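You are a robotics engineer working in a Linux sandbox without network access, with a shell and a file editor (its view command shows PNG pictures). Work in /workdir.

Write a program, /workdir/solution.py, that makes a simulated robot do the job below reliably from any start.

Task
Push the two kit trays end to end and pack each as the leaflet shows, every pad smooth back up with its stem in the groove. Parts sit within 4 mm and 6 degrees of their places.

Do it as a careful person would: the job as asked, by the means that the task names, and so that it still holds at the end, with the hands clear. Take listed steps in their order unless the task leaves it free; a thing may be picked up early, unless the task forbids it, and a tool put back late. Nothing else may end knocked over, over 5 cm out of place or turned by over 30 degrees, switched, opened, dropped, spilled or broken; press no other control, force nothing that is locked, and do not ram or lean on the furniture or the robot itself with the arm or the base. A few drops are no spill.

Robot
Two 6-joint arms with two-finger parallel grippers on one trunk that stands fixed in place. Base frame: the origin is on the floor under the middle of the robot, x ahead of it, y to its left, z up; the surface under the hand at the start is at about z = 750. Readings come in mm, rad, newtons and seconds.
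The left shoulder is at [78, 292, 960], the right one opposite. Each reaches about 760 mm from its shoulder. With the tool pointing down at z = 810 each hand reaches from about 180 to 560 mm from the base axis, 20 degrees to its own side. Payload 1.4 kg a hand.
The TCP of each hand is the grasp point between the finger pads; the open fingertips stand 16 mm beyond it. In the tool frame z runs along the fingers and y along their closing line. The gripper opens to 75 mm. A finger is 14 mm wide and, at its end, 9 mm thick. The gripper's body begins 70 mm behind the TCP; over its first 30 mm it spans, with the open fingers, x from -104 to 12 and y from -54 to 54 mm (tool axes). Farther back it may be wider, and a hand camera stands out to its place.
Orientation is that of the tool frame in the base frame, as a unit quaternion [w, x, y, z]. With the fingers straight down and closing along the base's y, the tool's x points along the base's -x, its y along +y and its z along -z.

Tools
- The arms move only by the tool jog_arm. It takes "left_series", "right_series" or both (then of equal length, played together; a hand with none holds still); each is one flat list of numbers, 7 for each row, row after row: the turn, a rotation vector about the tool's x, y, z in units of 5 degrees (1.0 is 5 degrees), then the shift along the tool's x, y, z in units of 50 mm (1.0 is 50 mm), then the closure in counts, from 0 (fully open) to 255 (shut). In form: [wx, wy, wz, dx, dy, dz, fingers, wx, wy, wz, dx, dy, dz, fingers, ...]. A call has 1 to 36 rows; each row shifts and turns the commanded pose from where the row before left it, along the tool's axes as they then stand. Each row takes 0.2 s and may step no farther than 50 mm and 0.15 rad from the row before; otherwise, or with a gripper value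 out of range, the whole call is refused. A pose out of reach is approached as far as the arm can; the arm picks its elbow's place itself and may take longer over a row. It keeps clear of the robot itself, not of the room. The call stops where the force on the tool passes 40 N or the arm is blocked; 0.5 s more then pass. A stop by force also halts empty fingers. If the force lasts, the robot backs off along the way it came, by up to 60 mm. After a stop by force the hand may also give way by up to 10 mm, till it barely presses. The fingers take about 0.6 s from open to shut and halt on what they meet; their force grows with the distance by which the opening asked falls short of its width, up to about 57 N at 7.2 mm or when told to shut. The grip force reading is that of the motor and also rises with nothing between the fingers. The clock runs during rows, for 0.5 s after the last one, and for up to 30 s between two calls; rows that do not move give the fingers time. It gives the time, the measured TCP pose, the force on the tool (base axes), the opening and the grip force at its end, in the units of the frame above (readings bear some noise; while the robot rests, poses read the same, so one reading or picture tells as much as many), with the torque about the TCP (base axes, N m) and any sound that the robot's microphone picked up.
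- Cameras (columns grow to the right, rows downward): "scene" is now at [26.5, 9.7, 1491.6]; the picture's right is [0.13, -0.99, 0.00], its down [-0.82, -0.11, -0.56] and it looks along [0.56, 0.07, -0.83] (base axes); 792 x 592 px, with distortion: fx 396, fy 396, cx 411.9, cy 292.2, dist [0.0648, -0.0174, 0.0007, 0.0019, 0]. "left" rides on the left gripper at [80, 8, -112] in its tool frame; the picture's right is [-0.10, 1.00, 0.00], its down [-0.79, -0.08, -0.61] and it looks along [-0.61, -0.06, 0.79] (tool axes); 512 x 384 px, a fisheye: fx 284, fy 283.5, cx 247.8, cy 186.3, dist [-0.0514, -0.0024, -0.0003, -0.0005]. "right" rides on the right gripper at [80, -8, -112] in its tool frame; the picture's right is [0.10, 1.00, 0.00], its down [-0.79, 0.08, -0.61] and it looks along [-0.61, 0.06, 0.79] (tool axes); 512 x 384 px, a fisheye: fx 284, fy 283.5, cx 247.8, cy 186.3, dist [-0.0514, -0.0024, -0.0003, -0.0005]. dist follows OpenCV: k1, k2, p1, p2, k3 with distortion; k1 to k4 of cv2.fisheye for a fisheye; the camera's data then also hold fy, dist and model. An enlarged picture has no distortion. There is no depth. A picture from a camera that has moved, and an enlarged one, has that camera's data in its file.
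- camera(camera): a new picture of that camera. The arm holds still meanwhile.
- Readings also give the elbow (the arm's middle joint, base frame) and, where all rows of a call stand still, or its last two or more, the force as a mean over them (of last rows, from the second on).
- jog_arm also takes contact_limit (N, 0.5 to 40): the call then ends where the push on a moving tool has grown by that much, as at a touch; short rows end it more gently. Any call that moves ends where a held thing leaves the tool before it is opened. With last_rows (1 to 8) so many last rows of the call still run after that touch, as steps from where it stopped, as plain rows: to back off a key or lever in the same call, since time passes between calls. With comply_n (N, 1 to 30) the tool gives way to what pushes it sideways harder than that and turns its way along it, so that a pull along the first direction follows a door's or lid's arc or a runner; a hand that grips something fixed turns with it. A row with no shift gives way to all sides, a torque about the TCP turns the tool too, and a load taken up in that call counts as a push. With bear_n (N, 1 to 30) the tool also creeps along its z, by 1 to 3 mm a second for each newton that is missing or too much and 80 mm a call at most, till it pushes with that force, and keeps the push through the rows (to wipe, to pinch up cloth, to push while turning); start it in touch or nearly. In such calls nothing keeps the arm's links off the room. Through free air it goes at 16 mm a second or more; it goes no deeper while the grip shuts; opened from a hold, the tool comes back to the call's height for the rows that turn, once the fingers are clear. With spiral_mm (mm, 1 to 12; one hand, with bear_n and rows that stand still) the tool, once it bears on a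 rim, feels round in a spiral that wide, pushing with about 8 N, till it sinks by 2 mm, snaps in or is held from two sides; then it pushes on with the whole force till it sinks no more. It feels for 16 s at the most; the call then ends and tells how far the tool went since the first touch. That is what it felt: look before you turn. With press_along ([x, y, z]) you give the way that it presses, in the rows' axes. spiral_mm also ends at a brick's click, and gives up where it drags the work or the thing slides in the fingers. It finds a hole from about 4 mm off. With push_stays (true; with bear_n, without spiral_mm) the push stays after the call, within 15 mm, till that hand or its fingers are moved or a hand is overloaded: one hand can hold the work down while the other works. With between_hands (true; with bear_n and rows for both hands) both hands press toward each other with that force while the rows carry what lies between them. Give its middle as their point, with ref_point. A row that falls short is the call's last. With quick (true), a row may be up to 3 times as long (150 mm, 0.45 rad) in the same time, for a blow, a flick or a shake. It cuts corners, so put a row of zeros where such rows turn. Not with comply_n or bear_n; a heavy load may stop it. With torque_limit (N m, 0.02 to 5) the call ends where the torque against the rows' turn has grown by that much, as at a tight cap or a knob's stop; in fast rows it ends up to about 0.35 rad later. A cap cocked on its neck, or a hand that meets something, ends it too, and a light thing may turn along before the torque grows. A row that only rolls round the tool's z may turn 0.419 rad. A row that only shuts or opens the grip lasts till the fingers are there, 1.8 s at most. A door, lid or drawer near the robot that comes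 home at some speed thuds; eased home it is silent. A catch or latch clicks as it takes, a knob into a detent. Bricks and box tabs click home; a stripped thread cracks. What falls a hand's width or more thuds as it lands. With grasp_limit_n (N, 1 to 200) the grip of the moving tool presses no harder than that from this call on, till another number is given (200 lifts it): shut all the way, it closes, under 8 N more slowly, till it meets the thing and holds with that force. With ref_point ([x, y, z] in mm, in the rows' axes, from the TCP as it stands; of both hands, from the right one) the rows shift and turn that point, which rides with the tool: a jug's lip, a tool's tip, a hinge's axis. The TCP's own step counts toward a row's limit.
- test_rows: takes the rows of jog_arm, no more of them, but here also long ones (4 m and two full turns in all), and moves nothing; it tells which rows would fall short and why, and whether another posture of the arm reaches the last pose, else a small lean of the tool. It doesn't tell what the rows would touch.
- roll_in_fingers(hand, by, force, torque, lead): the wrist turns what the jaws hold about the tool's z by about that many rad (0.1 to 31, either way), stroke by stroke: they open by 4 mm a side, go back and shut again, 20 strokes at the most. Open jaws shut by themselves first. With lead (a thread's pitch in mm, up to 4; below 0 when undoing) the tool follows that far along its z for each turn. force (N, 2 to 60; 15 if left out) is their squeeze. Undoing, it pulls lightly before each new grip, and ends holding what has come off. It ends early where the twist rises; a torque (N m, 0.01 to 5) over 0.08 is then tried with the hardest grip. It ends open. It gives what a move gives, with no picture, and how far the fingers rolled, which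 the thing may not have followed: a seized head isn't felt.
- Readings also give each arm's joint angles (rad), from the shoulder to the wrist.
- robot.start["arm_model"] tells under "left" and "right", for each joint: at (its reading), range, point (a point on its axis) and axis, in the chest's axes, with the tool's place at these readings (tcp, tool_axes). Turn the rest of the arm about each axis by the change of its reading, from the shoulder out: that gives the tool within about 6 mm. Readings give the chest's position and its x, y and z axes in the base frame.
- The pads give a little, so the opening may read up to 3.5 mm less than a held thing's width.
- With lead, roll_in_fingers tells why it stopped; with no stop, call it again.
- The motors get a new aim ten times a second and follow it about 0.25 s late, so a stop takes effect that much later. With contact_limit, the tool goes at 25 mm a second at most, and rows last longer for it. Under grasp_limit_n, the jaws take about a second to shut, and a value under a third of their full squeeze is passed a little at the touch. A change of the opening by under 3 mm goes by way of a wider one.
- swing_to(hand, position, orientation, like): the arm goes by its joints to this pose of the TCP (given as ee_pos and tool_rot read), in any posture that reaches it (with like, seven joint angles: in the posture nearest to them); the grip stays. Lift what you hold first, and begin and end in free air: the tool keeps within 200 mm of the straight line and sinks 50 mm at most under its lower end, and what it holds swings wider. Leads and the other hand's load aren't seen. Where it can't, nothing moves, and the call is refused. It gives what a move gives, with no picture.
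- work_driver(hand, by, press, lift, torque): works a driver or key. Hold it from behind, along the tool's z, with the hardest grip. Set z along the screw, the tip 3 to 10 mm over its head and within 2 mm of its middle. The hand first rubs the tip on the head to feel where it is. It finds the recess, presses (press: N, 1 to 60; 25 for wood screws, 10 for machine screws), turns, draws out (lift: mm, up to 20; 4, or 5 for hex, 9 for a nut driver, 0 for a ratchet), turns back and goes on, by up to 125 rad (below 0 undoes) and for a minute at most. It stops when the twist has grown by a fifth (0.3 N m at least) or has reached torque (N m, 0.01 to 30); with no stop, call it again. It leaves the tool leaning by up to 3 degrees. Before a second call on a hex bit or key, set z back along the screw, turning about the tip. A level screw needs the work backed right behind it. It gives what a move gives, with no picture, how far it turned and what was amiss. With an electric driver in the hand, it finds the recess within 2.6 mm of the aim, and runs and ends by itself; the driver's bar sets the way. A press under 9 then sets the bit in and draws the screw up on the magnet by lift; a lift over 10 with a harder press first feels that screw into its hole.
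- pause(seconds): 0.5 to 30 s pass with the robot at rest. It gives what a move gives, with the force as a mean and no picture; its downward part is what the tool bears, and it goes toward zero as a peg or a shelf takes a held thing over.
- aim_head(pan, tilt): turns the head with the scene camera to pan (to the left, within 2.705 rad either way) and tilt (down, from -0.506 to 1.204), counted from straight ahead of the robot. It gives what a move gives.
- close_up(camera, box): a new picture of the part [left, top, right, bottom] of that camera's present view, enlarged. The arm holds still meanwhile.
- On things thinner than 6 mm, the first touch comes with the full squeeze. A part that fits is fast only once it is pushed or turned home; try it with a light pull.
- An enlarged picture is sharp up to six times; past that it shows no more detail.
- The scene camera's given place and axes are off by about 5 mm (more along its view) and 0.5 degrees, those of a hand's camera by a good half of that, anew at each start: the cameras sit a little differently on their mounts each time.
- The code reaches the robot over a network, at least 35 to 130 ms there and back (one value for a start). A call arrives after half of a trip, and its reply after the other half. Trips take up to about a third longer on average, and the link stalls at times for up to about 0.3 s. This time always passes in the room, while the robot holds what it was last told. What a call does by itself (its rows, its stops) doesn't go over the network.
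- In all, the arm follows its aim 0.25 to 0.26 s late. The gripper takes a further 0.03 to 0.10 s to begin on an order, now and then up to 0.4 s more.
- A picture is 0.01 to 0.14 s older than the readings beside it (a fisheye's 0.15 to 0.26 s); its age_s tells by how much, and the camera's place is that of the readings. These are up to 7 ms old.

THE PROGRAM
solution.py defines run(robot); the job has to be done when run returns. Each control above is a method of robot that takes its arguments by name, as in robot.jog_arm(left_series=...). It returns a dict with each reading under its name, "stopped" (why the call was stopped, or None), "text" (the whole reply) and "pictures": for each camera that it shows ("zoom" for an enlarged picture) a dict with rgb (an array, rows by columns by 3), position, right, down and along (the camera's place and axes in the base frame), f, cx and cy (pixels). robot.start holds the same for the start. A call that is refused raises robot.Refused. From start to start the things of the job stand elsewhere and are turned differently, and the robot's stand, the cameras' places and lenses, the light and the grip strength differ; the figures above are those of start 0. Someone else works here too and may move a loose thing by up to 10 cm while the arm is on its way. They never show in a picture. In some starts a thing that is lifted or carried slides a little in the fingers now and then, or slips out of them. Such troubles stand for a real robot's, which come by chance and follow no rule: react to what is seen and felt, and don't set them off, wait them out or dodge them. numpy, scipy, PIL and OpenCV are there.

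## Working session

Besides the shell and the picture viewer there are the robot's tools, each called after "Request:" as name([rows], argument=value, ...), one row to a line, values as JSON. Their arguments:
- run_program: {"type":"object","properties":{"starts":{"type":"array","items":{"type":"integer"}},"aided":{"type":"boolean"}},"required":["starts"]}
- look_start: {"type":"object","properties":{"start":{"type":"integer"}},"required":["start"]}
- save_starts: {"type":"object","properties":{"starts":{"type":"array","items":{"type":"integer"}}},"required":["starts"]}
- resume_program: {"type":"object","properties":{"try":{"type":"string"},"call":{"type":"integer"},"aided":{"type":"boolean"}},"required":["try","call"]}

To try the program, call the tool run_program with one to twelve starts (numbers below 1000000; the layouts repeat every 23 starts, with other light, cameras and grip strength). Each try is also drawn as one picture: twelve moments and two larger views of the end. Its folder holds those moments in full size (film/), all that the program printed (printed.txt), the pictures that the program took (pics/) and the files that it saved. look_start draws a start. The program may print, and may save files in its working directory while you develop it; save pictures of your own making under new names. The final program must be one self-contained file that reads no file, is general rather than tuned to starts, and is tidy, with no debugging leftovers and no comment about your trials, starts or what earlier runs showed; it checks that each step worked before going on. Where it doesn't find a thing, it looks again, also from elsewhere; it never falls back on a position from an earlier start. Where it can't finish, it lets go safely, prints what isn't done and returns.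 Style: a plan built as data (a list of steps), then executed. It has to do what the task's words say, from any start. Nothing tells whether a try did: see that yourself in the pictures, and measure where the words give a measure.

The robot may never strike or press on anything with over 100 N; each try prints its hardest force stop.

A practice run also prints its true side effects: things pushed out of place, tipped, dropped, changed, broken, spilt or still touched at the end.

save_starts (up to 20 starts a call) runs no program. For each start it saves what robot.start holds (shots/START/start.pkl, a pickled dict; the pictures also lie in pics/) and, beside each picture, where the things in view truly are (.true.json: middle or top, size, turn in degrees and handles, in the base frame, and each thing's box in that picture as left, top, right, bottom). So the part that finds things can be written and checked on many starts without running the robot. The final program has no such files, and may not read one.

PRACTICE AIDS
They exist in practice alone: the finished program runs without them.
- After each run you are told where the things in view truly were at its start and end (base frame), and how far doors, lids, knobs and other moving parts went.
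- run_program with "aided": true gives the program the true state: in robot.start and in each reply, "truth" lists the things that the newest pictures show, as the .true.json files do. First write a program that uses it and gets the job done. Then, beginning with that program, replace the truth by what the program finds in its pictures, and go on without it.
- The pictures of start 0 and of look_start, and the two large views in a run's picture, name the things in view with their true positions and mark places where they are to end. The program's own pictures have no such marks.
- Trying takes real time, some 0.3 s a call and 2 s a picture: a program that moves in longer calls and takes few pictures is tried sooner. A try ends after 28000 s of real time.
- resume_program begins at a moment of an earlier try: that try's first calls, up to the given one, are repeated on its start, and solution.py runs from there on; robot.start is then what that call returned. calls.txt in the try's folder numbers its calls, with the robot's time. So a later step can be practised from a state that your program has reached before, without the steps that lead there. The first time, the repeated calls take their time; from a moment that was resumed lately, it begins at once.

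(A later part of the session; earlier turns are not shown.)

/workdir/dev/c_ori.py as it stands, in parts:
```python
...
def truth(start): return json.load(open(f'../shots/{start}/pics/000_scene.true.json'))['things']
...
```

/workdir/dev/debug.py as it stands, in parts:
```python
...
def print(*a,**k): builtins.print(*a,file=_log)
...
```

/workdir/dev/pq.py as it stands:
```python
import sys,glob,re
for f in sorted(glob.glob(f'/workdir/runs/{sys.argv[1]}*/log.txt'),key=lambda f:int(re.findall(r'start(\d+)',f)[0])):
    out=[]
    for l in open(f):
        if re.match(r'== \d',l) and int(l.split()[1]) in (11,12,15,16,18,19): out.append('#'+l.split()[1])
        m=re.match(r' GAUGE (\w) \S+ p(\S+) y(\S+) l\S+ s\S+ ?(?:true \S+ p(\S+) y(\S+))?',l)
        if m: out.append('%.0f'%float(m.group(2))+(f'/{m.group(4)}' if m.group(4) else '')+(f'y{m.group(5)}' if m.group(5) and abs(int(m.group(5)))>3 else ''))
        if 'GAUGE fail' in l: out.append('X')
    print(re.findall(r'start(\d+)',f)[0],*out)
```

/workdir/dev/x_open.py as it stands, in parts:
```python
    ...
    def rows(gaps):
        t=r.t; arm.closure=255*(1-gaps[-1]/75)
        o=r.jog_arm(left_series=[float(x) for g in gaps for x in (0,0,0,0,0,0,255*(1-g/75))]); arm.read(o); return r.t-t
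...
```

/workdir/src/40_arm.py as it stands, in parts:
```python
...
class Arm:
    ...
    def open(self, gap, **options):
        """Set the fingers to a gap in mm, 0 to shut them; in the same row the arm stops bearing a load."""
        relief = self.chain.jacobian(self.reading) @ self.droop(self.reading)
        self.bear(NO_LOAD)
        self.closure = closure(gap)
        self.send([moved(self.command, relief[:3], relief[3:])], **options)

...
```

Request:
run_program(starts=[47,48,50,51,52,53,54,55,56,57,60,62], aided=true)

```text
start 47: the program ran to its end; ended at 1010 s after 828 calls; force stops 0; side effects: none; picture: runs/079_start47/film.png
truly, at the start (base frame, mm): kit post middle [568.0, 99.0, 804.0], turned 0.0 degrees; kit link arm middle [321.0, -417.0, 764.0], turned -90.0 degrees; kit charging pad middle [402.0, 349.0, 788.0], turned -90.0 degrees; kit screw pouch middle [526.0, -425.0, 771.0], turned -92.0 degrees; kit cable bundle middle [419.0, -421.0, 764.0], turned -94.0 degrees; kit tray middle [401.0, -201.0, 801.0], turned -80.0 degrees; kit post middle [568.0, -146.0, 804.0], turned 0.0 degrees; kit link arm middle [369.0, -419.0, 764.0], turned -93.0 degrees; kit charging pad middle [547.0, 343.0, 788.0], turned -95.0 degrees; kit screw pouch middle [576.0, -427.0, 771.0], turned -92.0 degrees; kit cable bundle middle [475.0, -423.0, 764.0], turned -91.0 degrees; kit tray middle [388.0, 130.0, 801.0], turned -90.0 degrees; pad rest middle [475.0, 346.0, 767.0], turned -93.0 degrees; small parts board middle [441.0, -422.0, 759.0], turned -92.0 degrees; post rest middle [558.0, -25.0, 775.0], turned -90.0 degrees; leaflet middle [715.0, -20.0, 1017.0], turned -90.0 degrees
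truly, at the end (base frame, mm): kit post middle [381.0, 134.0, 805.0], turned -1.0 degrees; kit link arm middle [428.0, -148.0, 832.0], turned -91.0 degrees; kit charging pad middle [389.0, 102.0, 849.0], turned -90.0 degrees; kit screw pouch middle [357.0, 53.0, 837.0], turned 0.0 degrees; kit cable bundle middle [402.0, 220.0, 827.0], turned 0.0 degrees; kit tray middle [384.0, -106.0, 801.0], turned -91.0 degrees; kit post middle [381.0, -103.0, 805.0], turned -2.0 degrees; kit link arm middle [430.0, 87.0, 832.0], turned -91.0 degrees; kit charging pad middle [387.0, -133.0, 849.0], turned -92.0 degrees; kit screw pouch middle [355.0, -182.0, 836.0], turned 1.0 degrees; kit cable bundle middle [400.0, -18.0, 827.0], turned 0.0 degrees; kit tray middle [385.0, 131.0, 801.0], turned -90.0 degrees; small parts board middle [442.0, -422.0, 759.0], turned -92.0 degrees; pad rest middle [475.0, 346.0, 767.0], turned -93.0 degrees
== end call 828 t 1009 real 1980

start 48: the program ran to its end; ended at 461 s after 399 calls; force stops 0; side effects: none; picture: runs/079_start48/film.png
truly, at the start (base frame, mm): kit post middle [568.0, -1.0, 804.0], turned 0.0 degrees; kit link arm middle [319.0, -545.0, 764.0], turned -87.0 degrees; kit charging pad middle [375.0, 267.0, 788.0], turned -65.0 degrees; kit screw pouch middle [524.0, -542.0, 771.0], turned -89.0 degrees; kit cable bundle middle [417.0, -544.0, 764.0], turned -91.0 degrees; kit tray middle [385.0, -310.0, 801.0], turned -79.0 degrees; kit post middle [568.0, -246.0, 804.0], turned 0.0 degrees; kit link arm middle [367.0, -544.0, 764.0], turned -90.0 degrees; kit charging pad middle [509.0, 322.0, 788.0], turned -70.0 degrees; kit screw pouch middle [574.0, -542.0, 771.0], turned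 -89.0 degrees; kit cable bundle middle [473.0, -543.0, 764.0], turned -88.0 degrees; kit tray middle [387.0, 4.0, 801.0], turned -86.0 degrees; pad rest middle [442.0, 295.0, 767.0], turned -68.0 degrees; post rest middle [558.0, -125.0, 775.0], turned -90.0 degrees; leaflet middle [715.0, -120.0, 1017.0], turned -90.0 degrees; small parts board middle [439.0, -544.0, 759.0], turned -89.0 degrees
truly, at the end (base frame, mm): kit post middle [385.0, 78.0, 805.0], turned 2.0 degrees; kit link arm middle [441.0, -198.0, 832.0], turned -87.0 degrees; kit charging pad middle [395.0, 50.0, 849.0], turned -87.0 degrees; kit screw pouch middle [524.0, -542.0, 771.0], turned -89.0 degrees; kit cable bundle middle [417.0, -544.0, 764.0], turned -91.0 degrees; kit tray middle [393.0, -158.0, 801.0], turned -87.0 degrees; kit post middle [389.0, -154.0, 805.0], turned 2.0 degrees; kit link arm middle [436.0, 37.0, 832.0], turned -88.0 degrees; kit charging pad middle [509.0, 322.0, 788.0], turned -70.0 degrees; kit screw pouch middle [574.0, -542.0, 771.0], turned -89.0 degrees; kit cable bundle middle [473.0, -543.0, 764.0], turned -88.0 degrees; kit tray middle [389.0, 77.0, 801.0], turned -87.0 degrees; small parts board middle [439.0, -544.0, 759.0], turned -89.0 degrees; pad rest middle [442.0, 295.0, 767.0], turned -68.0 degrees
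FAILED pack a pad into the right tray
== end call 399 t 457 real 939

start 50: the program ran to its end; ended at 1220 s after 949 calls; force stops 0; side effects: none; picture: runs/079_start50/film.png
truly, at the start (base frame, mm): kit post middle [618.0, 149.0, 804.0], turned 0.0 degrees; kit link arm middle [371.0, -383.0, 764.0], turned -89.0 degrees; kit charging pad middle [419.0, 352.0, 788.0], turned -79.0 degrees; kit screw pouch middle [576.0, -387.0, 771.0], turned -91.0 degrees; kit cable bundle middle [469.0, -385.0, 764.0], turned -93.0 degrees; kit tray middle [433.0, -137.0, 801.0], turned -77.0 degrees; kit post middle [618.0, -96.0, 804.0], turned 0.0 degrees; kit link arm middle [420.0, -383.0, 764.0], turned -92.0 degrees; kit charging pad middle [562.0, 374.0, 788.0], turned -84.0 degrees; kit screw pouch middle [626.0, -387.0, 771.0], turned -91.0 degrees; kit cable bundle middle [525.0, -386.0, 764.0], turned -90.0 degrees; kit tray middle [449.0, 147.0, 801.0], turned 83.0 degrees; small parts board middle [491.0, -385.0, 759.0], turned -91.0 degrees; pad rest middle [491.0, 363.0, 767.0], turned -82.0 degrees; post rest middle [608.0, 25.0, 775.0], turned -90.0 degrees
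truly, at the end (base frame, mm): kit post middle [438.0, 145.0, 805.0], turned -1.0 degrees; kit link arm middle [481.0, -136.0, 832.0], turned -90.0 degrees; kit charging pad middle [444.0, 117.0, 849.0], turned -91.0 degrees; kit screw pouch middle [412.0, 64.0, 836.0], turned -1.0 degrees; kit cable bundle middle [459.0, 231.0, 827.0], turned -1.0 degrees; kit tray middle [437.0, -95.0, 801.0], turned -90.0 degrees; kit post middle [437.0, -91.0, 805.0], turned 0.0 degrees; kit link arm middle [485.0, 103.0, 832.0], turned -91.0 degrees; kit charging pad middle [441.0, -122.0, 849.0], turned -90.0 degrees; kit screw pouch middle [410.0, -170.0, 836.0], turned 0.0 degrees; kit cable bundle middle [454.0, -7.0, 828.0], turned 1.0 degrees; kit tray middle [440.0, 143.0, 801.0], turned -91.0 degrees; small parts board middle [491.0, -385.0, 759.0], turned -91.0 degrees; pad rest middle [491.0, 363.0, 767.0], turned -82.0 degrees
== end call 949 t 1219 real 2241

start 51: the program ran to its end; ended at 909 s after 747 calls; force stops 0; side effects: none; picture: runs/079_start51/film.png
truly, at the start (base frame, mm): kit post middle [518.0, 49.0, 804.0], turned 0.0 degrees; kit link arm middle [287.0, -462.0, 764.0], turned -93.0 degrees; kit charging pad middle [333.0, 330.0, 788.0], turned -97.0 degrees; kit screw pouch middle [491.0, -481.0, 771.0], turned -95.0 degrees; kit cable bundle middle [384.0, -471.0, 764.0], turned -97.0 degrees; kit tray middle [324.0, -230.0, 801.0], turned -82.0 degrees; kit post middle [518.0, -196.0, 804.0], turned 0.0 degrees; kit link arm middle [335.0, -466.0, 764.0], turned -96.0 degrees; kit charging pad middle [477.0, 306.0, 788.0], turned -102.0 degrees; kit screw pouch middle [541.0, -485.0, 771.0], turned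 -95.0 degrees; kit cable bundle middle [440.0, -476.0, 764.0], turned -94.0 degrees; kit tray middle [338.0, 80.0, 801.0], turned -90.0 degrees; post rest middle [508.0, -75.0, 775.0], turned -90.0 degrees; leaflet middle [669.0, -59.0, 1017.0], turned -89.0 degrees; pad rest middle [406.0, 318.0, 767.0], turned -100.0 degrees; small parts board middle [406.0, -473.0, 759.0], turned -95.0 degrees
truly, at the end (base frame, mm): kit post middle [336.0, 109.0, 805.0], turned -3.0 degrees; kit link arm middle [374.0, -175.0, 833.0], turned -90.0 degrees; kit charging pad middle [341.0, 77.0, 849.0], turned -92.0 degrees; kit screw pouch middle [308.0, 30.0, 836.0], turned -2.0 degrees; kit cable bundle middle [359.0, 194.0, 827.0], turned -2.0 degrees; kit tray middle [329.0, -132.0, 801.0], turned -92.0 degrees; kit post middle [325.0, -130.0, 805.0], turned -3.0 degrees; kit link arm middle [380.0, 61.0, 832.0], turned -92.0 degrees; kit charging pad middle [336.0, -160.0, 849.0], turned -92.0 degrees; kit screw pouch middle [300.0, -207.0, 837.0], turned -1.0 degrees; kit cable bundle middle [349.0, -44.0, 827.0], turned -2.0 degrees; kit tray middle [338.0, 106.0, 801.0], turned -93.0 degrees; small parts board middle [406.0, -473.0, 759.0], turned -95.0 degrees; pad rest middle [406.0, 318.0, 767.0], turned -100.0 degrees
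== end call 747 t 909 real 1750

start 52: the program ran to its end; ended at 861 s after 648 calls; force stops 0; side effects: none; picture: runs/079_start52/film.png
truly, at the start (base frame, mm): kit post middle [568.0, 49.0, 804.0], turned 0.0 degrees; kit link arm middle [322.0, -461.0, 764.0], turned 85.0 degrees; kit charging pad middle [392.0, 323.0, 788.0], turned -86.0 degrees; kit screw pouch middle [524.0, -441.0, 771.0], turned -88.0 degrees; kit cable bundle middle [423.0, -429.0, 764.0], turned 94.0 degrees; kit tray middle [393.0, -209.0, 801.0], turned -82.0 degrees; kit post middle [568.0, -196.0, 804.0], turned 0.0 degrees; kit link arm middle [368.0, -446.0, 764.0], turned -89.0 degrees; kit charging pad middle [537.0, 327.0, 788.0], turned -91.0 degrees; kit screw pouch middle [574.0, -439.0, 771.0], turned -88.0 degrees; kit cable bundle middle [473.0, -443.0, 764.0], turned -87.0 degrees; kit tray middle [385.0, 94.0, 801.0], turned -102.0 degrees; post rest middle [558.0, -75.0, 775.0], turned -90.0 degrees; pad rest middle [465.0, 325.0, 767.0], turned -89.0 degrees; small parts board middle [440.0, -444.0, 759.0], turned -88.0 degrees; leaflet middle [715.0, -70.0, 1017.0], turned -90.0 degrees
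truly, at the end (base frame, mm): kit post middle [383.0, 107.0, 805.0], turned -2.0 degrees; kit link arm middle [429.0, 63.0, 832.0], turned -92.0 degrees; kit charging pad middle [390.0, 79.0, 849.0], turned -92.0 degrees; kit screw pouch middle [356.0, 30.0, 836.0], turned -1.0 degrees; kit cable bundle middle [405.0, 194.0, 827.0], turned -2.0 degrees; kit tray middle [380.0, -129.0, 801.0], turned -91.0 degrees; kit post middle [378.0, -127.0, 805.0], turned -1.0 degrees; kit link arm middle [424.0, -172.0, 832.0], turned -91.0 degrees; kit charging pad middle [384.0, -157.0, 849.0], turned -90.0 degrees; kit screw pouch middle [351.0, -207.0, 835.0], turned 0.0 degrees; kit cable bundle middle [399.0, -40.0, 827.0], turned -1.0 degrees; kit tray middle [386.0, 106.0, 801.0], turned -91.0 degrees; small parts board middle [439.0, -444.0, 759.0], turned -88.0 degrees; pad rest middle [465.0, 325.0, 767.0], turned -89.0 degrees
== end call 648 t 860 real 1601

start 53: the program ran to its end; ended at 916 s after 779 calls; force stops 0; side effects: none; picture: runs/079_start53/film.png
truly, at the start (base frame, mm): kit post middle [518.0, 49.0, 804.0], turned 0.0 degrees; kit link arm middle [272.0, -480.0, 764.0], turned -92.0 degrees; kit charging pad middle [347.0, 339.0, 788.0], turned -101.0 degrees; kit screw pouch middle [477.0, -494.0, 771.0], turned -94.0 degrees; kit cable bundle middle [370.0, -487.0, 764.0], turned -96.0 degrees; kit tray middle [360.0, -229.0, 801.0], turned -91.0 degrees; kit post middle [518.0, -196.0, 804.0], turned 0.0 degrees; kit link arm middle [320.0, -483.0, 764.0], turned -95.0 degrees; kit charging pad middle [488.0, 305.0, 788.0], turned -106.0 degrees; kit screw pouch middle [526.0, -498.0, 771.0], turned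 -94.0 degrees; kit cable bundle middle [420.0, -513.0, 764.0], turned 74.0 degrees; kit tray middle [338.0, 80.0, 801.0], turned -90.0 degrees; post rest middle [508.0, -75.0, 775.0], turned -90.0 degrees; leaflet middle [662.0, -77.0, 1017.0], turned -90.0 degrees; small parts board middle [392.0, -489.0, 759.0], turned -94.0 degrees; pad rest middle [418.0, 322.0, 767.0], turned -104.0 degrees
truly, at the end (base frame, mm): kit post middle [336.0, 113.0, 805.0], turned -1.0 degrees; kit link arm middle [377.0, -167.0, 833.0], turned -90.0 degrees; kit charging pad middle [343.0, 80.0, 849.0], turned -90.0 degrees; kit screw pouch middle [311.0, 32.0, 836.0], turned -1.0 degrees; kit cable bundle middle [358.0, 199.0, 827.0], turned -1.0 degrees; kit tray middle [333.0, -127.0, 801.0], turned -91.0 degrees; kit post middle [329.0, -124.0, 805.0], turned -2.0 degrees; kit link arm middle [382.0, 67.0, 832.0], turned -91.0 degrees; kit charging pad middle [338.0, -154.0, 852.0], turned -91.0 degrees; kit screw pouch middle [305.0, -202.0, 836.0], turned -1.0 degrees; kit cable bundle middle [351.0, -39.0, 827.0], turned -2.0 degrees; kit tray middle [339.0, 109.0, 801.0], turned -91.0 degrees; small parts board middle [391.0, -489.0, 759.0], turned -94.0 degrees; pad rest middle [418.0, 322.0, 767.0], turned -104.0 degrees
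VISION missed 1 post head
== end call 779 t 916 real 1773

start 54: the program ran to its end; ended at 1003 s after 828 calls; force stops 0; side effects: none; picture: runs/079_start54/film.png
truly, at the start (base frame, mm): kit post middle [568.0, 49.0, 804.0], turned 0.0 degrees; kit link arm middle [327.0, -457.0, 764.0], turned -98.0 degrees; kit charging pad middle [401.0, 310.0, 788.0], turned -84.0 degrees; kit screw pouch middle [529.0, -492.0, 771.0], turned -100.0 degrees; kit cable bundle middle [423.0, -474.0, 764.0], turned -102.0 degrees; kit tray middle [416.0, -172.0, 801.0], turned -93.0 degrees; kit post middle [568.0, -196.0, 804.0], turned 0.0 degrees; kit link arm middle [374.0, -465.0, 764.0], turned -101.0 degrees; kit charging pad middle [545.0, 318.0, 788.0], turned -89.0 degrees; kit screw pouch middle [578.0, -501.0, 771.0], turned -100.0 degrees; kit cable bundle middle [478.0, -484.0, 764.0], turned -99.0 degrees; kit tray middle [350.0, 106.0, 801.0], turned 91.0 degrees; post rest middle [558.0, -75.0, 775.0], turned -90.0 degrees; pad rest middle [474.0, 314.0, 767.0], turned -87.0 degrees; small parts board middle [445.0, -478.0, 759.0], turned -100.0 degrees
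truly, at the end (base frame, mm): kit post middle [373.0, 115.0, 805.0], turned -2.0 degrees; kit link arm middle [420.0, 71.0, 832.0], turned -91.0 degrees; kit charging pad middle [382.0, 87.0, 849.0], turned -91.0 degrees; kit screw pouch middle [348.0, 39.0, 837.0], turned -1.0 degrees; kit cable bundle middle [396.0, 203.0, 827.0], turned -1.0 degrees; kit tray middle [369.0, -121.0, 801.0], turned -92.0 degrees; kit post middle [365.0, -118.0, 805.0], turned -2.0 degrees; kit link arm middle [412.0, -162.0, 832.0], turned -92.0 degrees; kit charging pad middle [373.0, -149.0, 849.0], turned -91.0 degrees; kit screw pouch middle [341.0, -196.0, 836.0], turned -3.0 degrees; kit cable bundle middle [386.0, -36.0, 827.0], turned 2.0 degrees; kit tray middle [377.0, 114.0, 801.0], turned -91.0 degrees; small parts board middle [444.0, -478.0, 759.0], turned -100.0 degrees; pad rest middle [474.0, 314.0, 767.0], turned -87.0 degrees
== end call 828 t 1002 real 1869

start 55: the program ran to its end; ended at 909 s after 701 calls; force stops 0; side effects: none; picture: runs/079_start55/film.png
truly, at the start (base frame, mm): kit post middle [568.0, 199.0, 804.0], turned 0.0 degrees; kit link arm middle [319.0, -352.0, 764.0], turned -84.0 degrees; kit charging pad middle [379.0, 477.0, 788.0], turned -82.0 degrees; kit screw pouch middle [524.0, -338.0, 771.0], turned -86.0 degrees; kit cable bundle middle [417.0, -345.0, 764.0], turned -88.0 degrees; kit tray middle [371.0, -44.0, 801.0], turned -105.0 degrees; kit post middle [568.0, -46.0, 804.0], turned 0.0 degrees; kit link arm middle [367.0, -348.0, 764.0], turned -87.0 degrees; kit charging pad middle [524.0, 490.0, 788.0], turned -87.0 degrees; kit screw pouch middle [574.0, -335.0, 771.0], turned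 -86.0 degrees; kit cable bundle middle [473.0, -342.0, 764.0], turned -85.0 degrees; kit tray middle [388.0, 230.0, 801.0], turned -90.0 degrees; small parts board middle [439.0, -344.0, 759.0], turned -86.0 degrees; post rest middle [558.0, 75.0, 775.0], turned -90.0 degrees; leaflet middle [715.0, 80.0, 1017.0], turned -90.0 degrees; pad rest middle [452.0, 483.0, 767.0], turned -85.0 degrees
truly, at the end (base frame, mm): kit post middle [384.0, 153.0, 805.0], turned 0.0 degrees; kit link arm middle [438.0, -126.0, 832.0], turned -90.0 degrees; kit charging pad middle [391.0, 127.0, 849.0], turned -90.0 degrees; kit screw pouch middle [361.0, 73.0, 836.0], turned 1.0 degrees; kit cable bundle middle [404.0, 242.0, 827.0], turned 2.0 degrees; kit tray middle [393.0, -84.0, 801.0], turned -89.0 degrees; kit post middle [390.0, -82.0, 805.0], turned 1.0 degrees; kit link arm middle [432.0, 112.0, 832.0], turned -90.0 degrees; kit charging pad middle [399.0, -110.0, 849.0], turned -88.0 degrees; kit screw pouch middle [367.0, -162.0, 836.0], turned 3.0 degrees; kit cable bundle middle [407.0, 6.0, 827.0], turned 1.0 degrees; kit tray middle [388.0, 153.0, 801.0], turned -90.0 degrees; pad rest middle [452.0, 483.0, 767.0], turned -85.0 degrees; small parts board middle [439.0, -344.0, 759.0], turned -86.0 degrees
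== end call 701 t 908 real 1731

start 56: the program ran to its end; ended at 1039 s after 843 calls; force stops 0; side effects: none; picture: runs/079_start56/film.png
truly, at the start (base frame, mm): kit post middle [618.0, 150.0, 804.0], turned 0.0 degrees; kit link arm middle [364.0, -348.0, 764.0], turned -86.0 degrees; kit charging pad middle [444.0, 463.0, 788.0], turned -111.0 degrees; kit screw pouch middle [569.0, -343.0, 771.0], turned -88.0 degrees; kit cable bundle middle [462.0, -346.0, 764.0], turned -90.0 degrees; kit tray middle [444.0, -115.0, 801.0], turned -85.0 degrees; kit post middle [618.0, -95.0, 804.0], turned 0.0 degrees; kit link arm middle [412.0, -347.0, 764.0], turned -89.0 degrees; kit charging pad middle [576.0, 405.0, 788.0], turned -116.0 degrees; kit screw pouch middle [619.0, -342.0, 771.0], turned -88.0 degrees; kit cable bundle middle [518.0, -344.0, 764.0], turned -87.0 degrees; kit tray middle [438.0, 180.0, 801.0], turned -90.0 degrees; small parts board middle [484.0, -345.0, 759.0], turned -88.0 degrees; post rest middle [608.0, 25.0, 775.0], turned -90.0 degrees; pad rest middle [511.0, 434.0, 767.0], turned -114.0 degrees
truly, at the end (base frame, mm): kit post middle [437.0, 150.0, 805.0], turned 0.0 degrees; kit link arm middle [487.0, -127.0, 832.0], turned -89.0 degrees; kit charging pad middle [445.0, -117.0, 849.0], turned -89.0 degrees; kit screw pouch middle [414.0, 73.0, 837.0], turned 0.0 degrees; kit cable bundle middle [457.0, 237.0, 827.0], turned 1.0 degrees; kit tray middle [442.0, -88.0, 801.0], turned -89.0 degrees; kit post middle [440.0, -83.0, 805.0], turned 0.0 degrees; kit link arm middle [485.0, 107.0, 832.0], turned -89.0 degrees; kit charging pad middle [445.0, 122.0, 849.0], turned -89.0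 degrees; kit screw pouch middle [416.0, -165.0, 836.0], turned 2.0 degrees; kit cable bundle middle [458.0, 2.0, 827.0], turned 1.0 degrees; kit tray middle [440.0, 148.0, 801.0], turned -90.0 degrees; pad rest middle [511.0, 434.0, 767.0], turned -114.0 degrees; small parts board middle [484.0, -346.0, 759.0], turned -89.0 degrees
== end call 843 t 1038 real 2010

start 57: the program ran to its end; ended at 880 s after 742 calls; force stops 0; side effects: none; picture: runs/079_start57/film.png
truly, at the start (base frame, mm): kit post middle [568.0, -1.0, 804.0], turned 0.0 degrees; kit link arm middle [328.0, -499.0, 764.0], turned -97.0 degrees; kit charging pad middle [363.0, 253.0, 788.0], turned -88.0 degrees; kit screw pouch middle [531.0, -532.0, 771.0], turned -99.0 degrees; kit cable bundle middle [425.0, -515.0, 764.0], turned -101.0 degrees; kit tray middle [393.0, -259.0, 801.0], turned -91.0 degrees; kit post middle [568.0, -246.0, 804.0], turned 0.0 degrees; kit link arm middle [376.0, -506.0, 764.0], turned -100.0 degrees; kit charging pad middle [508.0, 252.0, 788.0], turned -93.0 degrees; kit screw pouch middle [580.0, -540.0, 771.0], turned -99.0 degrees; kit cable bundle middle [480.0, -524.0, 764.0], turned -98.0 degrees; kit tray middle [388.0, 30.0, 801.0], turned -90.0 degrees; small parts board middle [447.0, -518.0, 759.0], turned -99.0 degrees; pad rest middle [436.0, 253.0, 767.0], turned -91.0 degrees; post rest middle [558.0, -125.0, 775.0], turned -90.0 degrees
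truly, at the end (base frame, mm): kit post middle [387.0, 73.0, 805.0], turned -2.0 degrees; kit link arm middle [424.0, -206.0, 833.0], turned -89.0 degrees; kit charging pad middle [393.0, 46.0, 849.0], turned -91.0 degrees; kit screw pouch middle [361.0, -5.0, 836.0], turned -1.0 degrees; kit cable bundle middle [409.0, 160.0, 827.0], turned -1.0 degrees; kit tray middle [380.0, -165.0, 801.0], turned -91.0 degrees; kit post middle [376.0, -160.0, 805.0], turned -2.0 degrees; kit link arm middle [433.0, 29.0, 832.0], turned -92.0 degrees; kit charging pad middle [385.0, -193.0, 849.0], turned -91.0 degrees; kit screw pouch middle [351.0, -241.0, 837.0], turned 0.0 degrees; kit cable bundle middle [400.0, -76.0, 827.0], turned -2.0 degrees; kit tray middle [390.0, 72.0, 801.0], turned -91.0 degrees; small parts board middle [446.0, -518.0, 759.0], turned -99.0 degrees
== end call 742 t 880 real 1764

start 60: the program ran to its end; ended at 989 s after 779 calls; force stops 0; side effects: none; picture: runs/079_start60/film.png
truly, at the start (base frame, mm): kit post middle [568.0, 99.0, 804.0], turned 0.0 degrees; kit link arm middle [341.0, -391.0, 764.0], turned -90.0 degrees; kit charging pad middle [367.0, 382.0, 788.0], turned -79.0 degrees; kit screw pouch middle [546.0, -399.0, 771.0], turned -92.0 degrees; kit cable bundle middle [439.0, -395.0, 764.0], turned -94.0 degrees; kit tray middle [397.0, -136.0, 801.0], turned -80.0 degrees; kit post middle [568.0, -146.0, 804.0], turned 0.0 degrees; kit link arm middle [389.0, -393.0, 764.0], turned -93.0 degrees; kit charging pad middle [511.0, 402.0, 788.0], turned -84.0 degrees; kit screw pouch middle [596.0, -401.0, 771.0], turned -92.0 degrees; kit cable bundle middle [495.0, -397.0, 764.0],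 turned -91.0 degrees; kit tray middle [401.0, 154.0, 801.0], turned 90.0 degrees; post rest middle [558.0, -25.0, 775.0], turned -90.0 degrees; small parts board middle [461.0, -396.0, 759.0], turned -92.0 degrees; leaflet middle [718.0, -10.0, 1017.0], turned -91.0 degrees; pad rest middle [439.0, 392.0, 767.0], turned -82.0 degrees
truly, at the end (base frame, mm): kit post middle [382.0, 153.0, 805.0], turned 1.0 degrees; kit link arm middle [436.0, -127.0, 832.0], turned -89.0 degrees; kit charging pad middle [388.0, 121.0, 849.0], turned -89.0 degrees; kit screw pouch middle [359.0, 73.0, 836.0], turned 1.0 degrees; kit cable bundle middle [400.0, 239.0, 827.0], turned 2.0 degrees; kit tray middle [391.0, -86.0, 801.0], turned -89.0 degrees; kit post middle [390.0, -83.0, 805.0], turned 1.0 degrees; kit link arm middle [430.0, 109.0, 832.0], turned -89.0 degrees; kit charging pad middle [400.0, -115.0, 849.0], turned -89.0 degrees; kit screw pouch middle [367.0, -165.0, 835.0], turned 3.0 degrees; kit cable bundle middle [405.0, 0.0, 828.0], turned 3.0 degrees; kit tray middle [384.0, 150.0, 801.0], turned -89.0 degrees; small parts board middle [461.0, -396.0, 759.0], turned -92.0 degrees; pad rest middle [439.0, 392.0, 767.0], turned -82.0 degrees
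== end call 779 t 989 real 1891

start 62: the program ran to its end; ended at 821 s after 605 calls; force stops 0; side effects: none; picture: runs/079_start62/film.png
truly, at the start (base frame, mm): kit post middle [618.0, 149.0, 804.0], turned 0.0 degrees; kit link arm middle [388.0, -355.0, 764.0], turned -88.0 degrees; kit charging pad middle [428.0, 395.0, 788.0], turned -71.0 degrees; kit screw pouch middle [593.0, -355.0, 771.0], turned -90.0 degrees; kit cable bundle middle [486.0, -355.0, 764.0], turned -92.0 degrees; kit tray middle [446.0, -120.0, 801.0], turned -82.0 degrees; kit post middle [618.0, -96.0, 804.0], turned 0.0 degrees; kit link arm middle [436.0, -355.0, 764.0], turned -91.0 degrees; kit charging pad middle [567.0, 436.0, 788.0], turned -76.0 degrees; kit screw pouch middle [643.0, -355.0, 771.0], turned -90.0 degrees; kit cable bundle middle [542.0, -355.0, 764.0], turned -89.0 degrees; kit tray middle [438.0, 180.0, 801.0], turned -90.0 degrees; small parts board middle [508.0, -355.0, 759.0], turned -90.0 degrees; pad rest middle [498.0, 416.0, 767.0], turned -74.0 degrees; post rest middle [608.0, 25.0, 775.0], turned -90.0 degrees
truly, at the end (base frame, mm): kit post middle [432.0, 152.0, 805.0], turned 1.0 degrees; kit link arm middle [485.0, -129.0, 832.0], turned -89.0 degrees; kit charging pad middle [442.0, 122.0, 849.0], turned -89.0 degrees; kit screw pouch middle [411.0, 74.0, 836.0], turned 1.0 degrees; kit cable bundle middle [451.0, 238.0, 827.0], turned 1.0 degrees; kit tray middle [440.0, -91.0, 801.0], turned -89.0 degrees; kit post middle [438.0, -86.0, 805.0], turned 1.0 degrees; kit link arm middle [482.0, 110.0, 832.0], turned -88.0 degrees; kit charging pad middle [446.0, -119.0, 849.0], turned -89.0 degrees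; kit screw pouch middle [415.0, -167.0, 836.0], turned 2.0 degrees; kit cable bundle middle [455.0, -5.0, 827.0], turned 3.0 degrees; kit tray middle [436.0, 150.0, 801.0], turned -89.0 degrees; pad rest middle [498.0, 416.0, 767.0], turned -74.0 degrees; small parts board middle [508.0, -355.0, 759.0], turned -90.0 degrees
== end call 605 t 820 real 1466
```

```bash
cd /workdir; python dev/sum.py 079 full | cut -c1-250; python dev/rel.py 079 link | sed 's/ rot [^>]*//; s/ hand [^>]*//' | cut -c1-130
```

```text
47 n10 pos -2,1,0 y-1 e95|lin 0,-1,0 y0 e17|pad 0,-1,0 y0 e8|pou -1,-1,2 y0 e41|cab 1,1,0 y0 e33|pos -1,1,0 y-1 e95|lin 0,-4,0 y-1 e17|pad 0,1,0 y-1 e8|pou 0,0,2 y2 e42|cab -2,0,0 y1 e33 long
48 n5 pos -2,-1,0 y-1 e95|lin 1,-2,0 y0 e17|pad 1,0,0 y0 e8|pos -2,2,0 y-1 e95|lin 0,-2,0 y-1 e16 long 2:94
     8 there is no grip that takes pad 2 to its tray x5
50 n10 pos 0,0,0 y0 e95|lin -1,0,0 y0 e17|pad 1,2,0 y0 e8|pou 1,-3,2 y0 e45|cab 2,0,0 y0 e33|pos 2,2,0 y0 e95|lin 1,1,0 y0 e17|pad 0,1,0 y0 e8|pou 0,2,2 y0 e41|cab 1,0,1 y1 e34 long 9:117
51 n10 pos 0,1,0 y0 e95|lin 2,-1,1 y2 e19|pad 1,-1,0 y1 e8|pou 1,-1,2 y1 e44|cab 0,1,0 y1 e33|pos -2,0,0 y-1 e95|lin 0,-2,0 y1 e17|pad 4,0,0 y0 e23|pou 1,1,2 y1 e43|cab 1,1,0 y0 e33 long 8:138
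     10 pouch 1 is not properly between the fingers (0 m
52 n10 pos -1,-1,0 y-1 e95|lin -1,-2,0 y-1 e17|pad 1,1,0 y-1 e8|pou -1,0,2 y0 e41|cab 2,0,0 y-1 e33|pos 0,0,0 y0 e95|lin 0,-2,0 y0 e17|pad 1,0,0 y1 e8|pou 0,-2,0 y1 e45|cab 1,1,0 y0 e33 long 2:89
53 n10 pos -1,2,0 y0 e95|lin 0,1,1 y1 e20|pad 1,-1,0 y1 e8|pou 1,-1,2 y0 e43|cab 1,2,0 y0 e33|pos -2,1,0 y-1 e95|lin -1,-1,0 y0 e17|pad 2,1,3 y0 e16|pou 1,1,2 y0 e47|cab 0,0,0 y-1 e33 long 5:101
     6 was stopped (stopped in row 5 (right hand): the ; 10 was stopped (stopped in row 4 (right hand): the ; 10 pouch 1 is not where it was x3
54 n10 pos -2,-1,0 y-1 e95|lin -1,-2,0 y0 e17|pad 2,1,0 y0 e8|pou 0,1,2 y0 e43|cab 1,1,0 y0 e33|pos -2,1,0 y0 e95|lin 0,1,0 y0 e17|pad 1,0,0 y1 e8|pou 2,1,2 y-1 e46|cab -2,-2,0 y4 e34 long 8:104
     8 tray 2 is not where it was
55 n10 pos -2,-2,0 y0 e95|lin 0,-2,0 y-1 e16|pad -1,2,0 y0 e8|pou 0,-3,2 y1 e43|cab 0,1,0 y2 e33|pos -1,0,0 y0 e95|lin -1,0,0 y0 e17|pad 2,2,0 y1 e8|pou 0,-1,2 y2 e42|cab 0,2,0 y0 e33 long
56 n10 pos -1,0,0 y0 e95|lin 0,1,0 y0 e17|pad -1,-1,0 y0 e8|pou 1,2,2 y0 e41|cab 1,1,0 y1 e33|pos 0,3,0 y-1 e95|lin 0,0,0 y1 e17|pad 1,2,0 y1 e8|pou 0,0,2 y1 e44|cab 2,2,0 y0 e33 long 17:166
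     14 did not get to its place
57 n10 pos -1,-1,0 y-1 e95|lin 0,0,1 y2 e19|pad 0,2,0 y0 e8|pou 0,-1,2 y0 e44|cab 2,0,0 y0 e33|pos -2,3,0 y-1 e95|lin -1,-2,0 y-1 e17|pad 2,0,0 y0 e8|pou 0,0,2 y1 e41|cab 2,1,0 y-1 e32 long
60 n10 pos 0,1,0 y0 e95|lin 0,-1,0 y0 e17|pad 0,-1,0 y0 e8|pou 1,0,2 y0 e44|cab 2,1,0 y1 e33|pos 1,1,0 y0 e95|lin 1,-1,0 y0 e17|pad 5,-1,0 y0 e23|pou 2,-2,0 y2 e47|cab 0,-2,1 y2 e34 long 8:138
     1 tray 1 is not where it was
62 n10 pos -2,0,0 y0 e95|lin 0,2,0 y0 e17|pad 2,0,0 y0 e8|pou 1,1,2 y0 e46|cab 0,0,0 y0 e33|pos 0,3,0 y0 e95|lin 1,0,0 y1 e16|pad 2,0,0 y0 e8|pou 1,1,2 y1 e44|cab 0,-2,0 y2 e34 long
     10 pouch 1 is not properly between the fingers (0 m
47 #5r true 1,-4,17 e19 y0 err -0.4,1.3,0.2> -1,-4,0 e16> 0,-2,0 e16 y-1 seen 2,-3,0,0,0,0
47 #6r true 1,-2,21 e19 y0 err -0.0,-0.3,-1.4> 1,-2,0 e16> 1,-2,0 e16 y0 seen 1,-1,0,0,0,0
48 #5r true 1,-2,15 e18 y0 err 0.5,0.4,0.5> 0,-2,0 e16> 0,-2,0 e16 y-1 seen 2,-1,0,0,0,0
48 #6r true 1,-2,20 e18 y0 err -0.2,0.9,-1.2> 1,-2,0 e17> 1,-2,0 e17 y0 seen 1,-1,0,0,0,0
50 #5r true 2,2,17 e19 y-1 err -0.6,-3.2,-0.5> 2,2,0 e17> 2,2,0 e17 y-1 seen 2,1,0,0,0,0
50 #6r true 3,-2,23 e22 y-2 err -2.9,0.9,0.4> -1,-2,0 e17> -1,-2,0 e17 y0 seen 0,-1,0,0,0,-1
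51 #5r true -1,-3,18 e18 y0 err 1.2,2.1,-1.6> -1,-3,0 e16> -1,-3,0 e16 y0 seen 0,-2,0,0,-1,0
51 #6r true 5,-1,25 e28 y0 err -1.7,-0.8,-1.3> 2,-1,18 e37> 2,-1,1 e19 y2 seen 0,0,0,0,0,0
52 #5r true 2,-2,22 e19 y-1 err 0.0,-0.5,-0.4> -1,-1,0 e17> -1,-1,0 e17 y-1 seen 0,-1,0,0,-1,-1
52 #6r true 0,0,20 e17 y0 err 0.6,-1.1,-0.2> 0,0,0 e16> 0,0,0 e16 y0 seen 1,1,0,0,-1,0
53 #5r true 2,0,17 e21 y0 err -0.7,-2.2,-0.6> 0,0,0 e16> 0,0,0 e16 y0 seen 2,0,0,0,0,0
53 #6r true 2,-2,25 e27 y0 err 0.1,-0.0,-0.3> 2,-1,19 e38> 1,0,1 e19 y1 seen 1,1,0,0,0,1
54 #5r true 0,-1,18 e18 y0 err 0.1,-0.3,-1.2> -1,-1,0 e16> -1,-1,0 e16 y0 seen 1,-1,0,0,-1,0
54 #6r true -1,0,20 e17 y-1 err -0.3,-0.1,-0.7> -2,0,0 e16> -2,0,0 e16 y0 seen 0,0,0,0,0,0
55 #5r true 2,0,22 e17 y0 err -0.5,0.3,-1.1> 0,-2,0 e17> 0,-2,0 e17 y1 seen 0,-1,0,0,-1,0
55 #6r true 2,-1,21 e17 y0 err 0.1,0.4,0.2> 0,-1,0 e17> 0,-1,0 e17 y-1 seen -1,-1,0,1,-1,0
56 #5r true 2,1,22 e18 y0 err -0.4,-1.5,-0.1> 2,1,0 e17> 2,1,0 e17 y0 seen 2,-1,0,0,0,0
56 #6r true 1,1,23 e18 y0 err 0.0,-2.2,-2.9> 2,1,0 e16> 2,1,0 e16 y-1 seen 0,0,0,1,0,0
57 #5r true 2,-3,22 e19 y-1 err -0.2,0.6,-0.5> 0,-2,0 e17> 0,-2,0 e16 y-1 seen 1,-2,0,0,0,-1
57 #6r true 5,1,26 e23 y0 err -0.9,-3.1,-1.1> 1,0,1 e19> 1,0,1 e19 y2 seen 0,0,0,0,0,2
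60 #5r true 1,-1,19 e19 y0 err -0.5,-0.8,-1.6> 1,-1,0 e17> 1,-1,0 e17 y0 seen 1,-2,0,0,-1,-1
60 #6r true -1,-1,19 e17 y0 err 0.4,-0.3,-0.2> -1,-1,0 e16> -1,-1,0 e16 y0 seen 0,-1,0,0,0,0
62 #5r true 2,0,22 e18 y0 err 0.0,0.0,-0.1> 1,0,0 e17> 1,0,0 e17 y1 seen 1,0,0,0,0,1
62 #6r true -1,0,20 e18 y-1 err 1.5,0.1,-1.2> -1,0,0 e17> -1,0,0 e17 y-1 seen 0,1,-1,0,0,0
```

```bash
cd /workdir; for d in runs/079_start*; do echo -n "${d##*start} "; awk '/^== /{s=$2} /COAX pad/{if(s!=p){printf " #%s",s;p=s}; if($6!="0,0") printf " [%s %s %s]",$6,$10,$11; else printf " %s:%s(%s)",$4,$8,$11}' $d/log.txt; echo; done | cut -c1-330; python dev/pq.py 079 | cut -c1-200
```

```text
47  #7 X54:0.5(e8) X-11:0.6(e8) #8 X54:4.7(e16) X-11:0.5(e16) [-10,-7 1,-0,3 e16] X54:4.3(e16) X-11:0.5(e16) [-10,7 1,1,0 e8] X54:-0.3(e8) X-11:-0.6(e8)
48  #7 X54:0.5(e8) X-11:0.7(e8)
50  #7 X54:-0.2(e8) X-11:-0.1(e8) #8 X54:4.9(e16) X-11:0.6(e16) [-10,-7 2,-1,3 e16] X54:5.8(e16) X-11:-0.6(e8) [-10,7 1,1,0 e8] X54:-0.7(e8) X-11:-0.6(e8)
51  #7 X54:-0.3(e8) X-11:0.1(e9) [0,-5 2,0,0 e8] #8 X54:4.3(e17) X-11:0.2(e17) [-10,-7 3,-1,3 e17] X54:4.0(e16) X-11:0.1(e17) [-10,7 4,0,3 e17] X54:3.2(e24) X-11:-5.3(e24) [-10,-10 4,-1,0 e24] X54:3.5(e23) X-11:-5.5(e32) [-10,10 4,0,0 e24] X54:3.1(e24) X-11:-5.1(e24) [0,-5 5,0,0 e24] [0,-6 4,0,0 e24] [0,-6 4,0,0 e23]
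52  #7 X54:-0.1(e8) X-11:-0.2(e8) #8 X54:-0.4(e8) X-11:-0.6(e8)
53  #7 X54:-0.1(e8) X-11:0.2(e8) #8 X54:6.0(e10) X-11:4.9(e10) [0,7 3,-3,7 e10] [0,8 2,-2,7 e10] [0,9 3,-2,5 e21]
54  #7 X54:0.4(e8) X-11:0.1(e8) [0,-5 2,2,0 e8] [0,-6 2,1,0 e8] [0,-7 2,1,0 e8] #8 X54:1.8(e18) X-11:2.8(e18) [0,-5 2,-2,5 e18] X54:2.0(e18) X-11:2.7(e18) [0,-5 2,-2,5 e18] [0,-6 2,-2,5 e18] [0,-7 2,-2,4 e16]
55  #7 X54:-0.6(e8) X-11:-0.3(e8) #8 X54:-0.9(e8) X-11:-1.4(e8)
56  #7 X54:-0.4(e8) X-11:0.2(e8) [0,-5 1,2,0 e8] #8 X54:2.7(e19) X-11:2.8(e19) [0,-5 2,-4,5 e19] [0,-6 2,-4,5 e19] [0,-7 2,-4,5 e18]
57  #7 X54:0.9(e8) X-11:0.5(e8) #8 X54:6.7(e10) X-11:5.8(e10) [0,9 3,-4,7 e10] [0,9 3,-3,7 e10] [0,9 3,-3,7 e10]
60  #7 X54:-0.1(e8) X-11:-0.1(e8) #8 X54:3.7(e24) X-11:-5.3(e24) [-10,-7 4,1,0 e24] X54:3.4(e24) X-11:-5.2(e24) [-10,7 4,2,0 e24] X54:3.6(e24) X-11:-5.0(e24) [-10,-10 4,2,0 e24] X54:3.2(e24) X-11:-5.2(e24) [-10,10 4,2,0 e24] X54:2.8(e24) X-11:-5.2(e24) [0,-7 4,1,0 e24] [0,-7 4,1,0 e24] [0,-8 4,-0,0 e24]
62  #7 X54:-0.5(e8) X-11:-0.9(e9) #8 X54:4.0(e16) X-11:-0.5(e16) [-10,-7 1,-1,0 e8] X54:-1.9(e8) X-11:-2.0(e8)
47 #11 21/21 7/7 6/9 #12 21/21 8/10 11/11 #11 17/17 #12 34/36 10/11 #18 16/17 7/6 10/10 #19 11/11
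48
50 #11 18/19 #12 23/24 12/13 #11 25/26 12/11 #12 32/33 12/14 #18 9/11 5/4 24/24 13/14 #19 22/24 17/18 10/10
51 #11 16/16 #12 7/9 #11 24/29 13/16 #12 23/24 11/12 #18 16/16 13/13 #19 10/12
52 #11 21/20 10/8 #12 25/26 15/15 #11 10/10 #12 21/23 15/17 #18 11/10 #19 15/17 13/14
53 #11 17/18 #12 19/21 9/10 12/13 #11 30/33 6/7 10/12 #12 15/16 #18 10/12 #19 12/16
54 #11 11/12 #12 15/15 #11 28/30 5/5 5/7 6/7 8/12 #12 21/24 16/15 #18 10/12 #19 14/15
55 #11 21/21y-5 3/12 13/14 #12 14/15 #11 26/25 10/10 11/12 #12 34/36 9/10 10/11 #18 12/12 #19 10/11
56 #11 12/13 #12 12/14 #11 13/15 #12 24/26 12/14 #18 32/36 10/10 #19 35/34 17/19 11/13
57 #11 23/24y-4 6/5 7/7 #12 16/17 #11 34/36 9/8 10/13 #12 29/30 8/9 9/10 #18 12/13 #19 10/10
60 #11 19/18 12/12 #12 19/20 12/13 #11 11/13 #12 37/38 13/16 #18 12/13 #19 13/16
62 #11 13/14 #12 14/15 #11 13/15 #12 20/21 12/13 #18 12/15 #19 12/13
```

```bash
cd /workdir; sed -n 128,193p src/60_trays.py; cat > dev/rw.py <<'E'
import json,glob,sys,math,numpy as np
for d in sorted(glob.glob(f'/workdir/runs/{sys.argv[1]}_start*')):
    L=[json.loads(l) for l in open(d+'/truth.jsonl')]
    T=[sorted([t for t in l[2] if t[0]=='kit tray'],key=lambda t:t[1][1]) for l in L]; a,b=[t for t in T if len(t)==2][-1]
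    h=math.radians((a[2]+b[2])/2+90); v=np.subtract(b[1],a[1]); rows=[l.split('ROW')[1].strip() for l in open(d+'/log.txt') if 'ROW' in l]
    print(d[-2:],'side %.1f pitch %.1f yaw %d'%(v[0]*math.cos(h)+v[1]*math.sin(h),-v[0]*math.sin(h)+v[1]*math.cos(h),b[2]-a[2]),'belief',rows[0],rows[-1])
E
python dev/rw.py 079; python dev/rw.py 077 | cut -c1-100; for n in 51 57; do awk '/^== 6/,/^== 7/' runs/079_start$n/log.txt | grep "settle\|press\|belief\|pick\|release" | cut -c1-130 | tail -9; done
```

```text
    """Where the trays are to meet: in reach of both arms, and clear of the parts."""
    def span(*kinds):
        return np.concatenate([carry(bench.place(thing), thing.shape.points)[:, 1]
                               for kind in kinds for thing in bench.things[kind]])

    posts = max(bench.place(post)[0, 3] for post in bench.things["post"])
    x, y = bench.place(bench.trays[1])[:2, 3]
    middle = np.clip(np.clip(y - PITCH / 2, -10, 30), span("link", "cable").max() + PITCH + 20,
                     span("pad").min() - PITCH - 20)
    return np.clip(x, posts - 190, posts - 174), middle, posts - 190


def turn_trays(bench):
    """Bring the grooves of both trays to the robot's side."""
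    bench.locate(*bench.trays)
    bench.row = bench.row or lay_out_row(bench)
    for tray, other, outward in zip(bench.trays, bench.trays[::-1], (-1, 1)):
        for _ in range(4):
            now = bench.place(tray)
            if abs(heading(now)) < 25:
                break
            y = outward * max(outward * now[1, 3], outward * bench.place(other)[1, 3] + 268)
            slide(bench, tray, lambda: flat(bench.row[2], y, TABLE, heading(now)), 5)
            spin(bench, tray)
        else:
            raise Trouble(f"{tray.name} does not turn round")


def beside(bench, tray, gap=0.0):
    """Where a tray belongs, end to end with the other one."""
    index = bench.trays.index(tray)
    other = bench.place(bench.trays[1 - index])
    return flat(*other[:3, 3], heading(other)) @ pose((0, (PITCH + gap) * (2 * index - 1), 0))


def join_trays(bench):
    """Push one tray to its place in the row, then the other up to it."""
    bench.locate(*bench.trays)
    x, middle, _ = bench.row
    goals = [flat(x, middle + side * PITCH / 2, TABLE, 0) for side in (-1, 1)]
    first = 0 if bench.place(bench.trays[0])[1, 3] > goals[0][1, 3] else 1
    second = bench.trays[1 - first]
    slide(bench, bench.trays[first], lambda: goals[first], 6)
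    if np.abs(difference(beside(bench, second), bench.place(second))[:2]).max() > 15:
        slide(bench, second, lambda: beside(bench, second, 10), 5)
    slide(bench, second, lambda: beside(bench, second), 1.4)


def parting(bench):
    """How far the trays are from standing end to end, in mm."""
    return max(np.linalg.norm((beside(bench, tray) - bench.place(tray))[:2, 3]) for tray in bench.trays)


def keep_joined(bench, within=6):
    """Push the trays together again if they have come apart."""
    if parting(bench) > within:
        bench.use(None)
        bench.locate(*bench.trays)
    if parting(bench) > within:
        join_trays(bench)


def check_row(bench):
    bench.use(None)
    bench.locate(*bench.trays)
    keep_joined(bench, 3.2)
47 side -1.1 pitch 237.0 yaw 1 belief [ 0.4 -0.6 -0. ] [ 0.3 -0.6 -0.3]
48 side 8.3 pitch 234.9 yaw 0 belief [0.2 0.4 0.1] [-2.3  0.4  0.2]
50 side 0.9 pitch 238.0 yaw -1 belief [-0.9 -0.6 -0.3] [ 0.6 -0.4  0.6]
51 side -1.4 pitch 238.2 yaw -1 belief [ 0.1 -0.6 -0. ] [ 1.  -1.1  0.3]
52 side 1.9 pitch 235.1 yaw 0 belief [-0.5 -0.6 -0.4] [-0.8 -0.6 -0. ]
53 side 1.9 pitch 236.1 yaw 0 belief [ 0.1  0.2 -0.2] [-1.7 -0.  -0.3]
54 side 1.8 pitch 235.1 yaw 1 belief [ 0.   0.4 -0.1] [-0.7 -0.  -0. ]
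55 side -2.9 pitch 237.0 yaw -1 belief [ 1.5 -0.6  0.2] [ 2.1 -1.1  0.7]
56 side 0.1 pitch 236.0 yaw -1 belief [1.2 0.5 0. ] [-1.2 -0.3  0.3]
57 side 5.9 pitch 237.1 yaw 0 belief [ 0.1  0.2 -0.4] [-2.8 -0.6 -0.2]
60 side -2.9 pitch 236.1 yaw 0 belief [-0.8 -0.3  0.2] [ 1.3 -0.3  0.5]
62 side 0.2 pitch 241.0 yaw 0 belief [ 0.4 -0.9  0.3] [-0.  -1.   0.5]
35 side -0.8 pitch 238.1 yaw 0 belief [ 0.6  0.2 -0.5] [-0.8 -1.5 -0.5]
36 side 3.0 pitch 235.0 yaw 0 belief [ 0.3  0.1 -0.7] [-0.5 -0.3 -0.2]
38 side 2.1 pitch 234.0 yaw 0 belief [ 0.3 -1.4  0.5] [-1.5 -0.8  0.2]
39 side -1.1 pitch 235.0 yaw 0 belief [ 0.2  0.  -0.1] [ 0.3  0.2 -0.4]
40 side 1.2 pitch 238.0 yaw 1 belief [-0.8 -0.5  0.5] [-1.  -1.1 -0.3]
41 side 0.0 pitch 236.0 yaw 0 belief [ 0.1 -0.6 -0.2] [-1.1  0.7 -0.3]
42 side 45.5 pitch 238.2 yaw -3 belief [1.9 0.3 0.4] [1.9 0.3 0.4]
43 side -1.2 pitch 239.0 yaw 0 belief [-0.9 -0.  -0.2] [ 1.7 -1.7  0.2]
44 side -4.1 pitch 240.0 yaw 1 belief [ 0.4 -0.8 -0.4] [ 0.  -0.9 -0.3]
45 side -0.2 pitch 236.1 yaw 0 belief [ 1.4  0.6 -0.2] [-0.3 -0.1 -0.3]
46 side 1.1 pitch 235.0 yaw 0 belief [ 0.5 -1.  -0.2] [-2.1 -1.3 -0.3]
49 side 0.0 pitch 242.0 yaw 0 belief [-0.3 -1.1  0.4] [-1.  -0.9 -0.3]
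    belief link true [ 48.4 -40.3 106. ] belief err [ 0.7 -0.7 -0.6] yaw -90.0 tilt 7 z [ 92. 121.]
  press r x3 [-1.2, 1.5, 0.4, 0.2, 0.3, 0.0] F [-3.6  0.5  0.6]
  release at [3.3, -2.4, 23.8, -6.3, -1.1, 0.6] F [-3.6  0.5  0.6]
    before link true [ 49.5 -41.3 107. ] belief err [-1.7 -0.8 -1.3] yaw -90.0 tilt 6 z [ 93. 121.]
    after link true [ 46.5 -41.4 100. ] belief err [ -1.8   0.9 -18. ] yaw -90.0 tilt 46 z [ 82. 119.]
  settle r x1 [0.1, 0.1, 0.3, 0.3, 0.1, -0.0]
  settle r x1 [0.2, -0.1, -1.0, 0.0, 0.0, 0.1]
  settle r x1 [-0.1, -0.4, -0.6, -0.0, 0.1, 0.0]
    packed link true [ 46.5 -41.4  83. ] belief err [-1.8  0.9 -1. ] yaw -88.0 tilt 90 z [74. 93.]
  press r x3 [-0.4, -0.0, 3.9, -0.0, -0.3, -0.1] F [-1.4 -0.7  8.5]
    belief link true [ 49.4 -38.3 107. ] belief err [-1.1 -1.4 -1.7] yaw -90.0 tilt 4 z [ 95. 119.]
  press r x3 [-0.6, -0.2, 0.9, -0.1, -0.0, 0.1] F [-2.5 -0.3  5.5]
    belief link true [ 49.4 -38.3 108. ] belief err [-0.3 -1.5 -2.4] yaw -89.0 tilt 4 z [ 96. 119.]
  press r x3 [-0.3, 0.5, 1.3, 0.2, 0.3, -0.0] F [-4.3 -0.1  3.6]
  release at [4.0, -2.3, 24.9, -3.9, 0.7, -0.1] F [-4.3 -0.1  3.6]
    before link true [ 49.7 -39.1 108. ] belief err [-0.9 -3.1 -1.1] yaw -90.0 tilt 4 z [ 97. 120.]
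    after link true [ 45.7 -40.2  83. ] belief err [-1.  -0.3 -1. ] yaw -88.0 tilt 90 z [74. 93.]
    packed link true [ 45.7 -40.2  83. ] belief err [-0.8 -0.2 -1. ] yaw -88.0 tilt 90 z [74. 93.]
```

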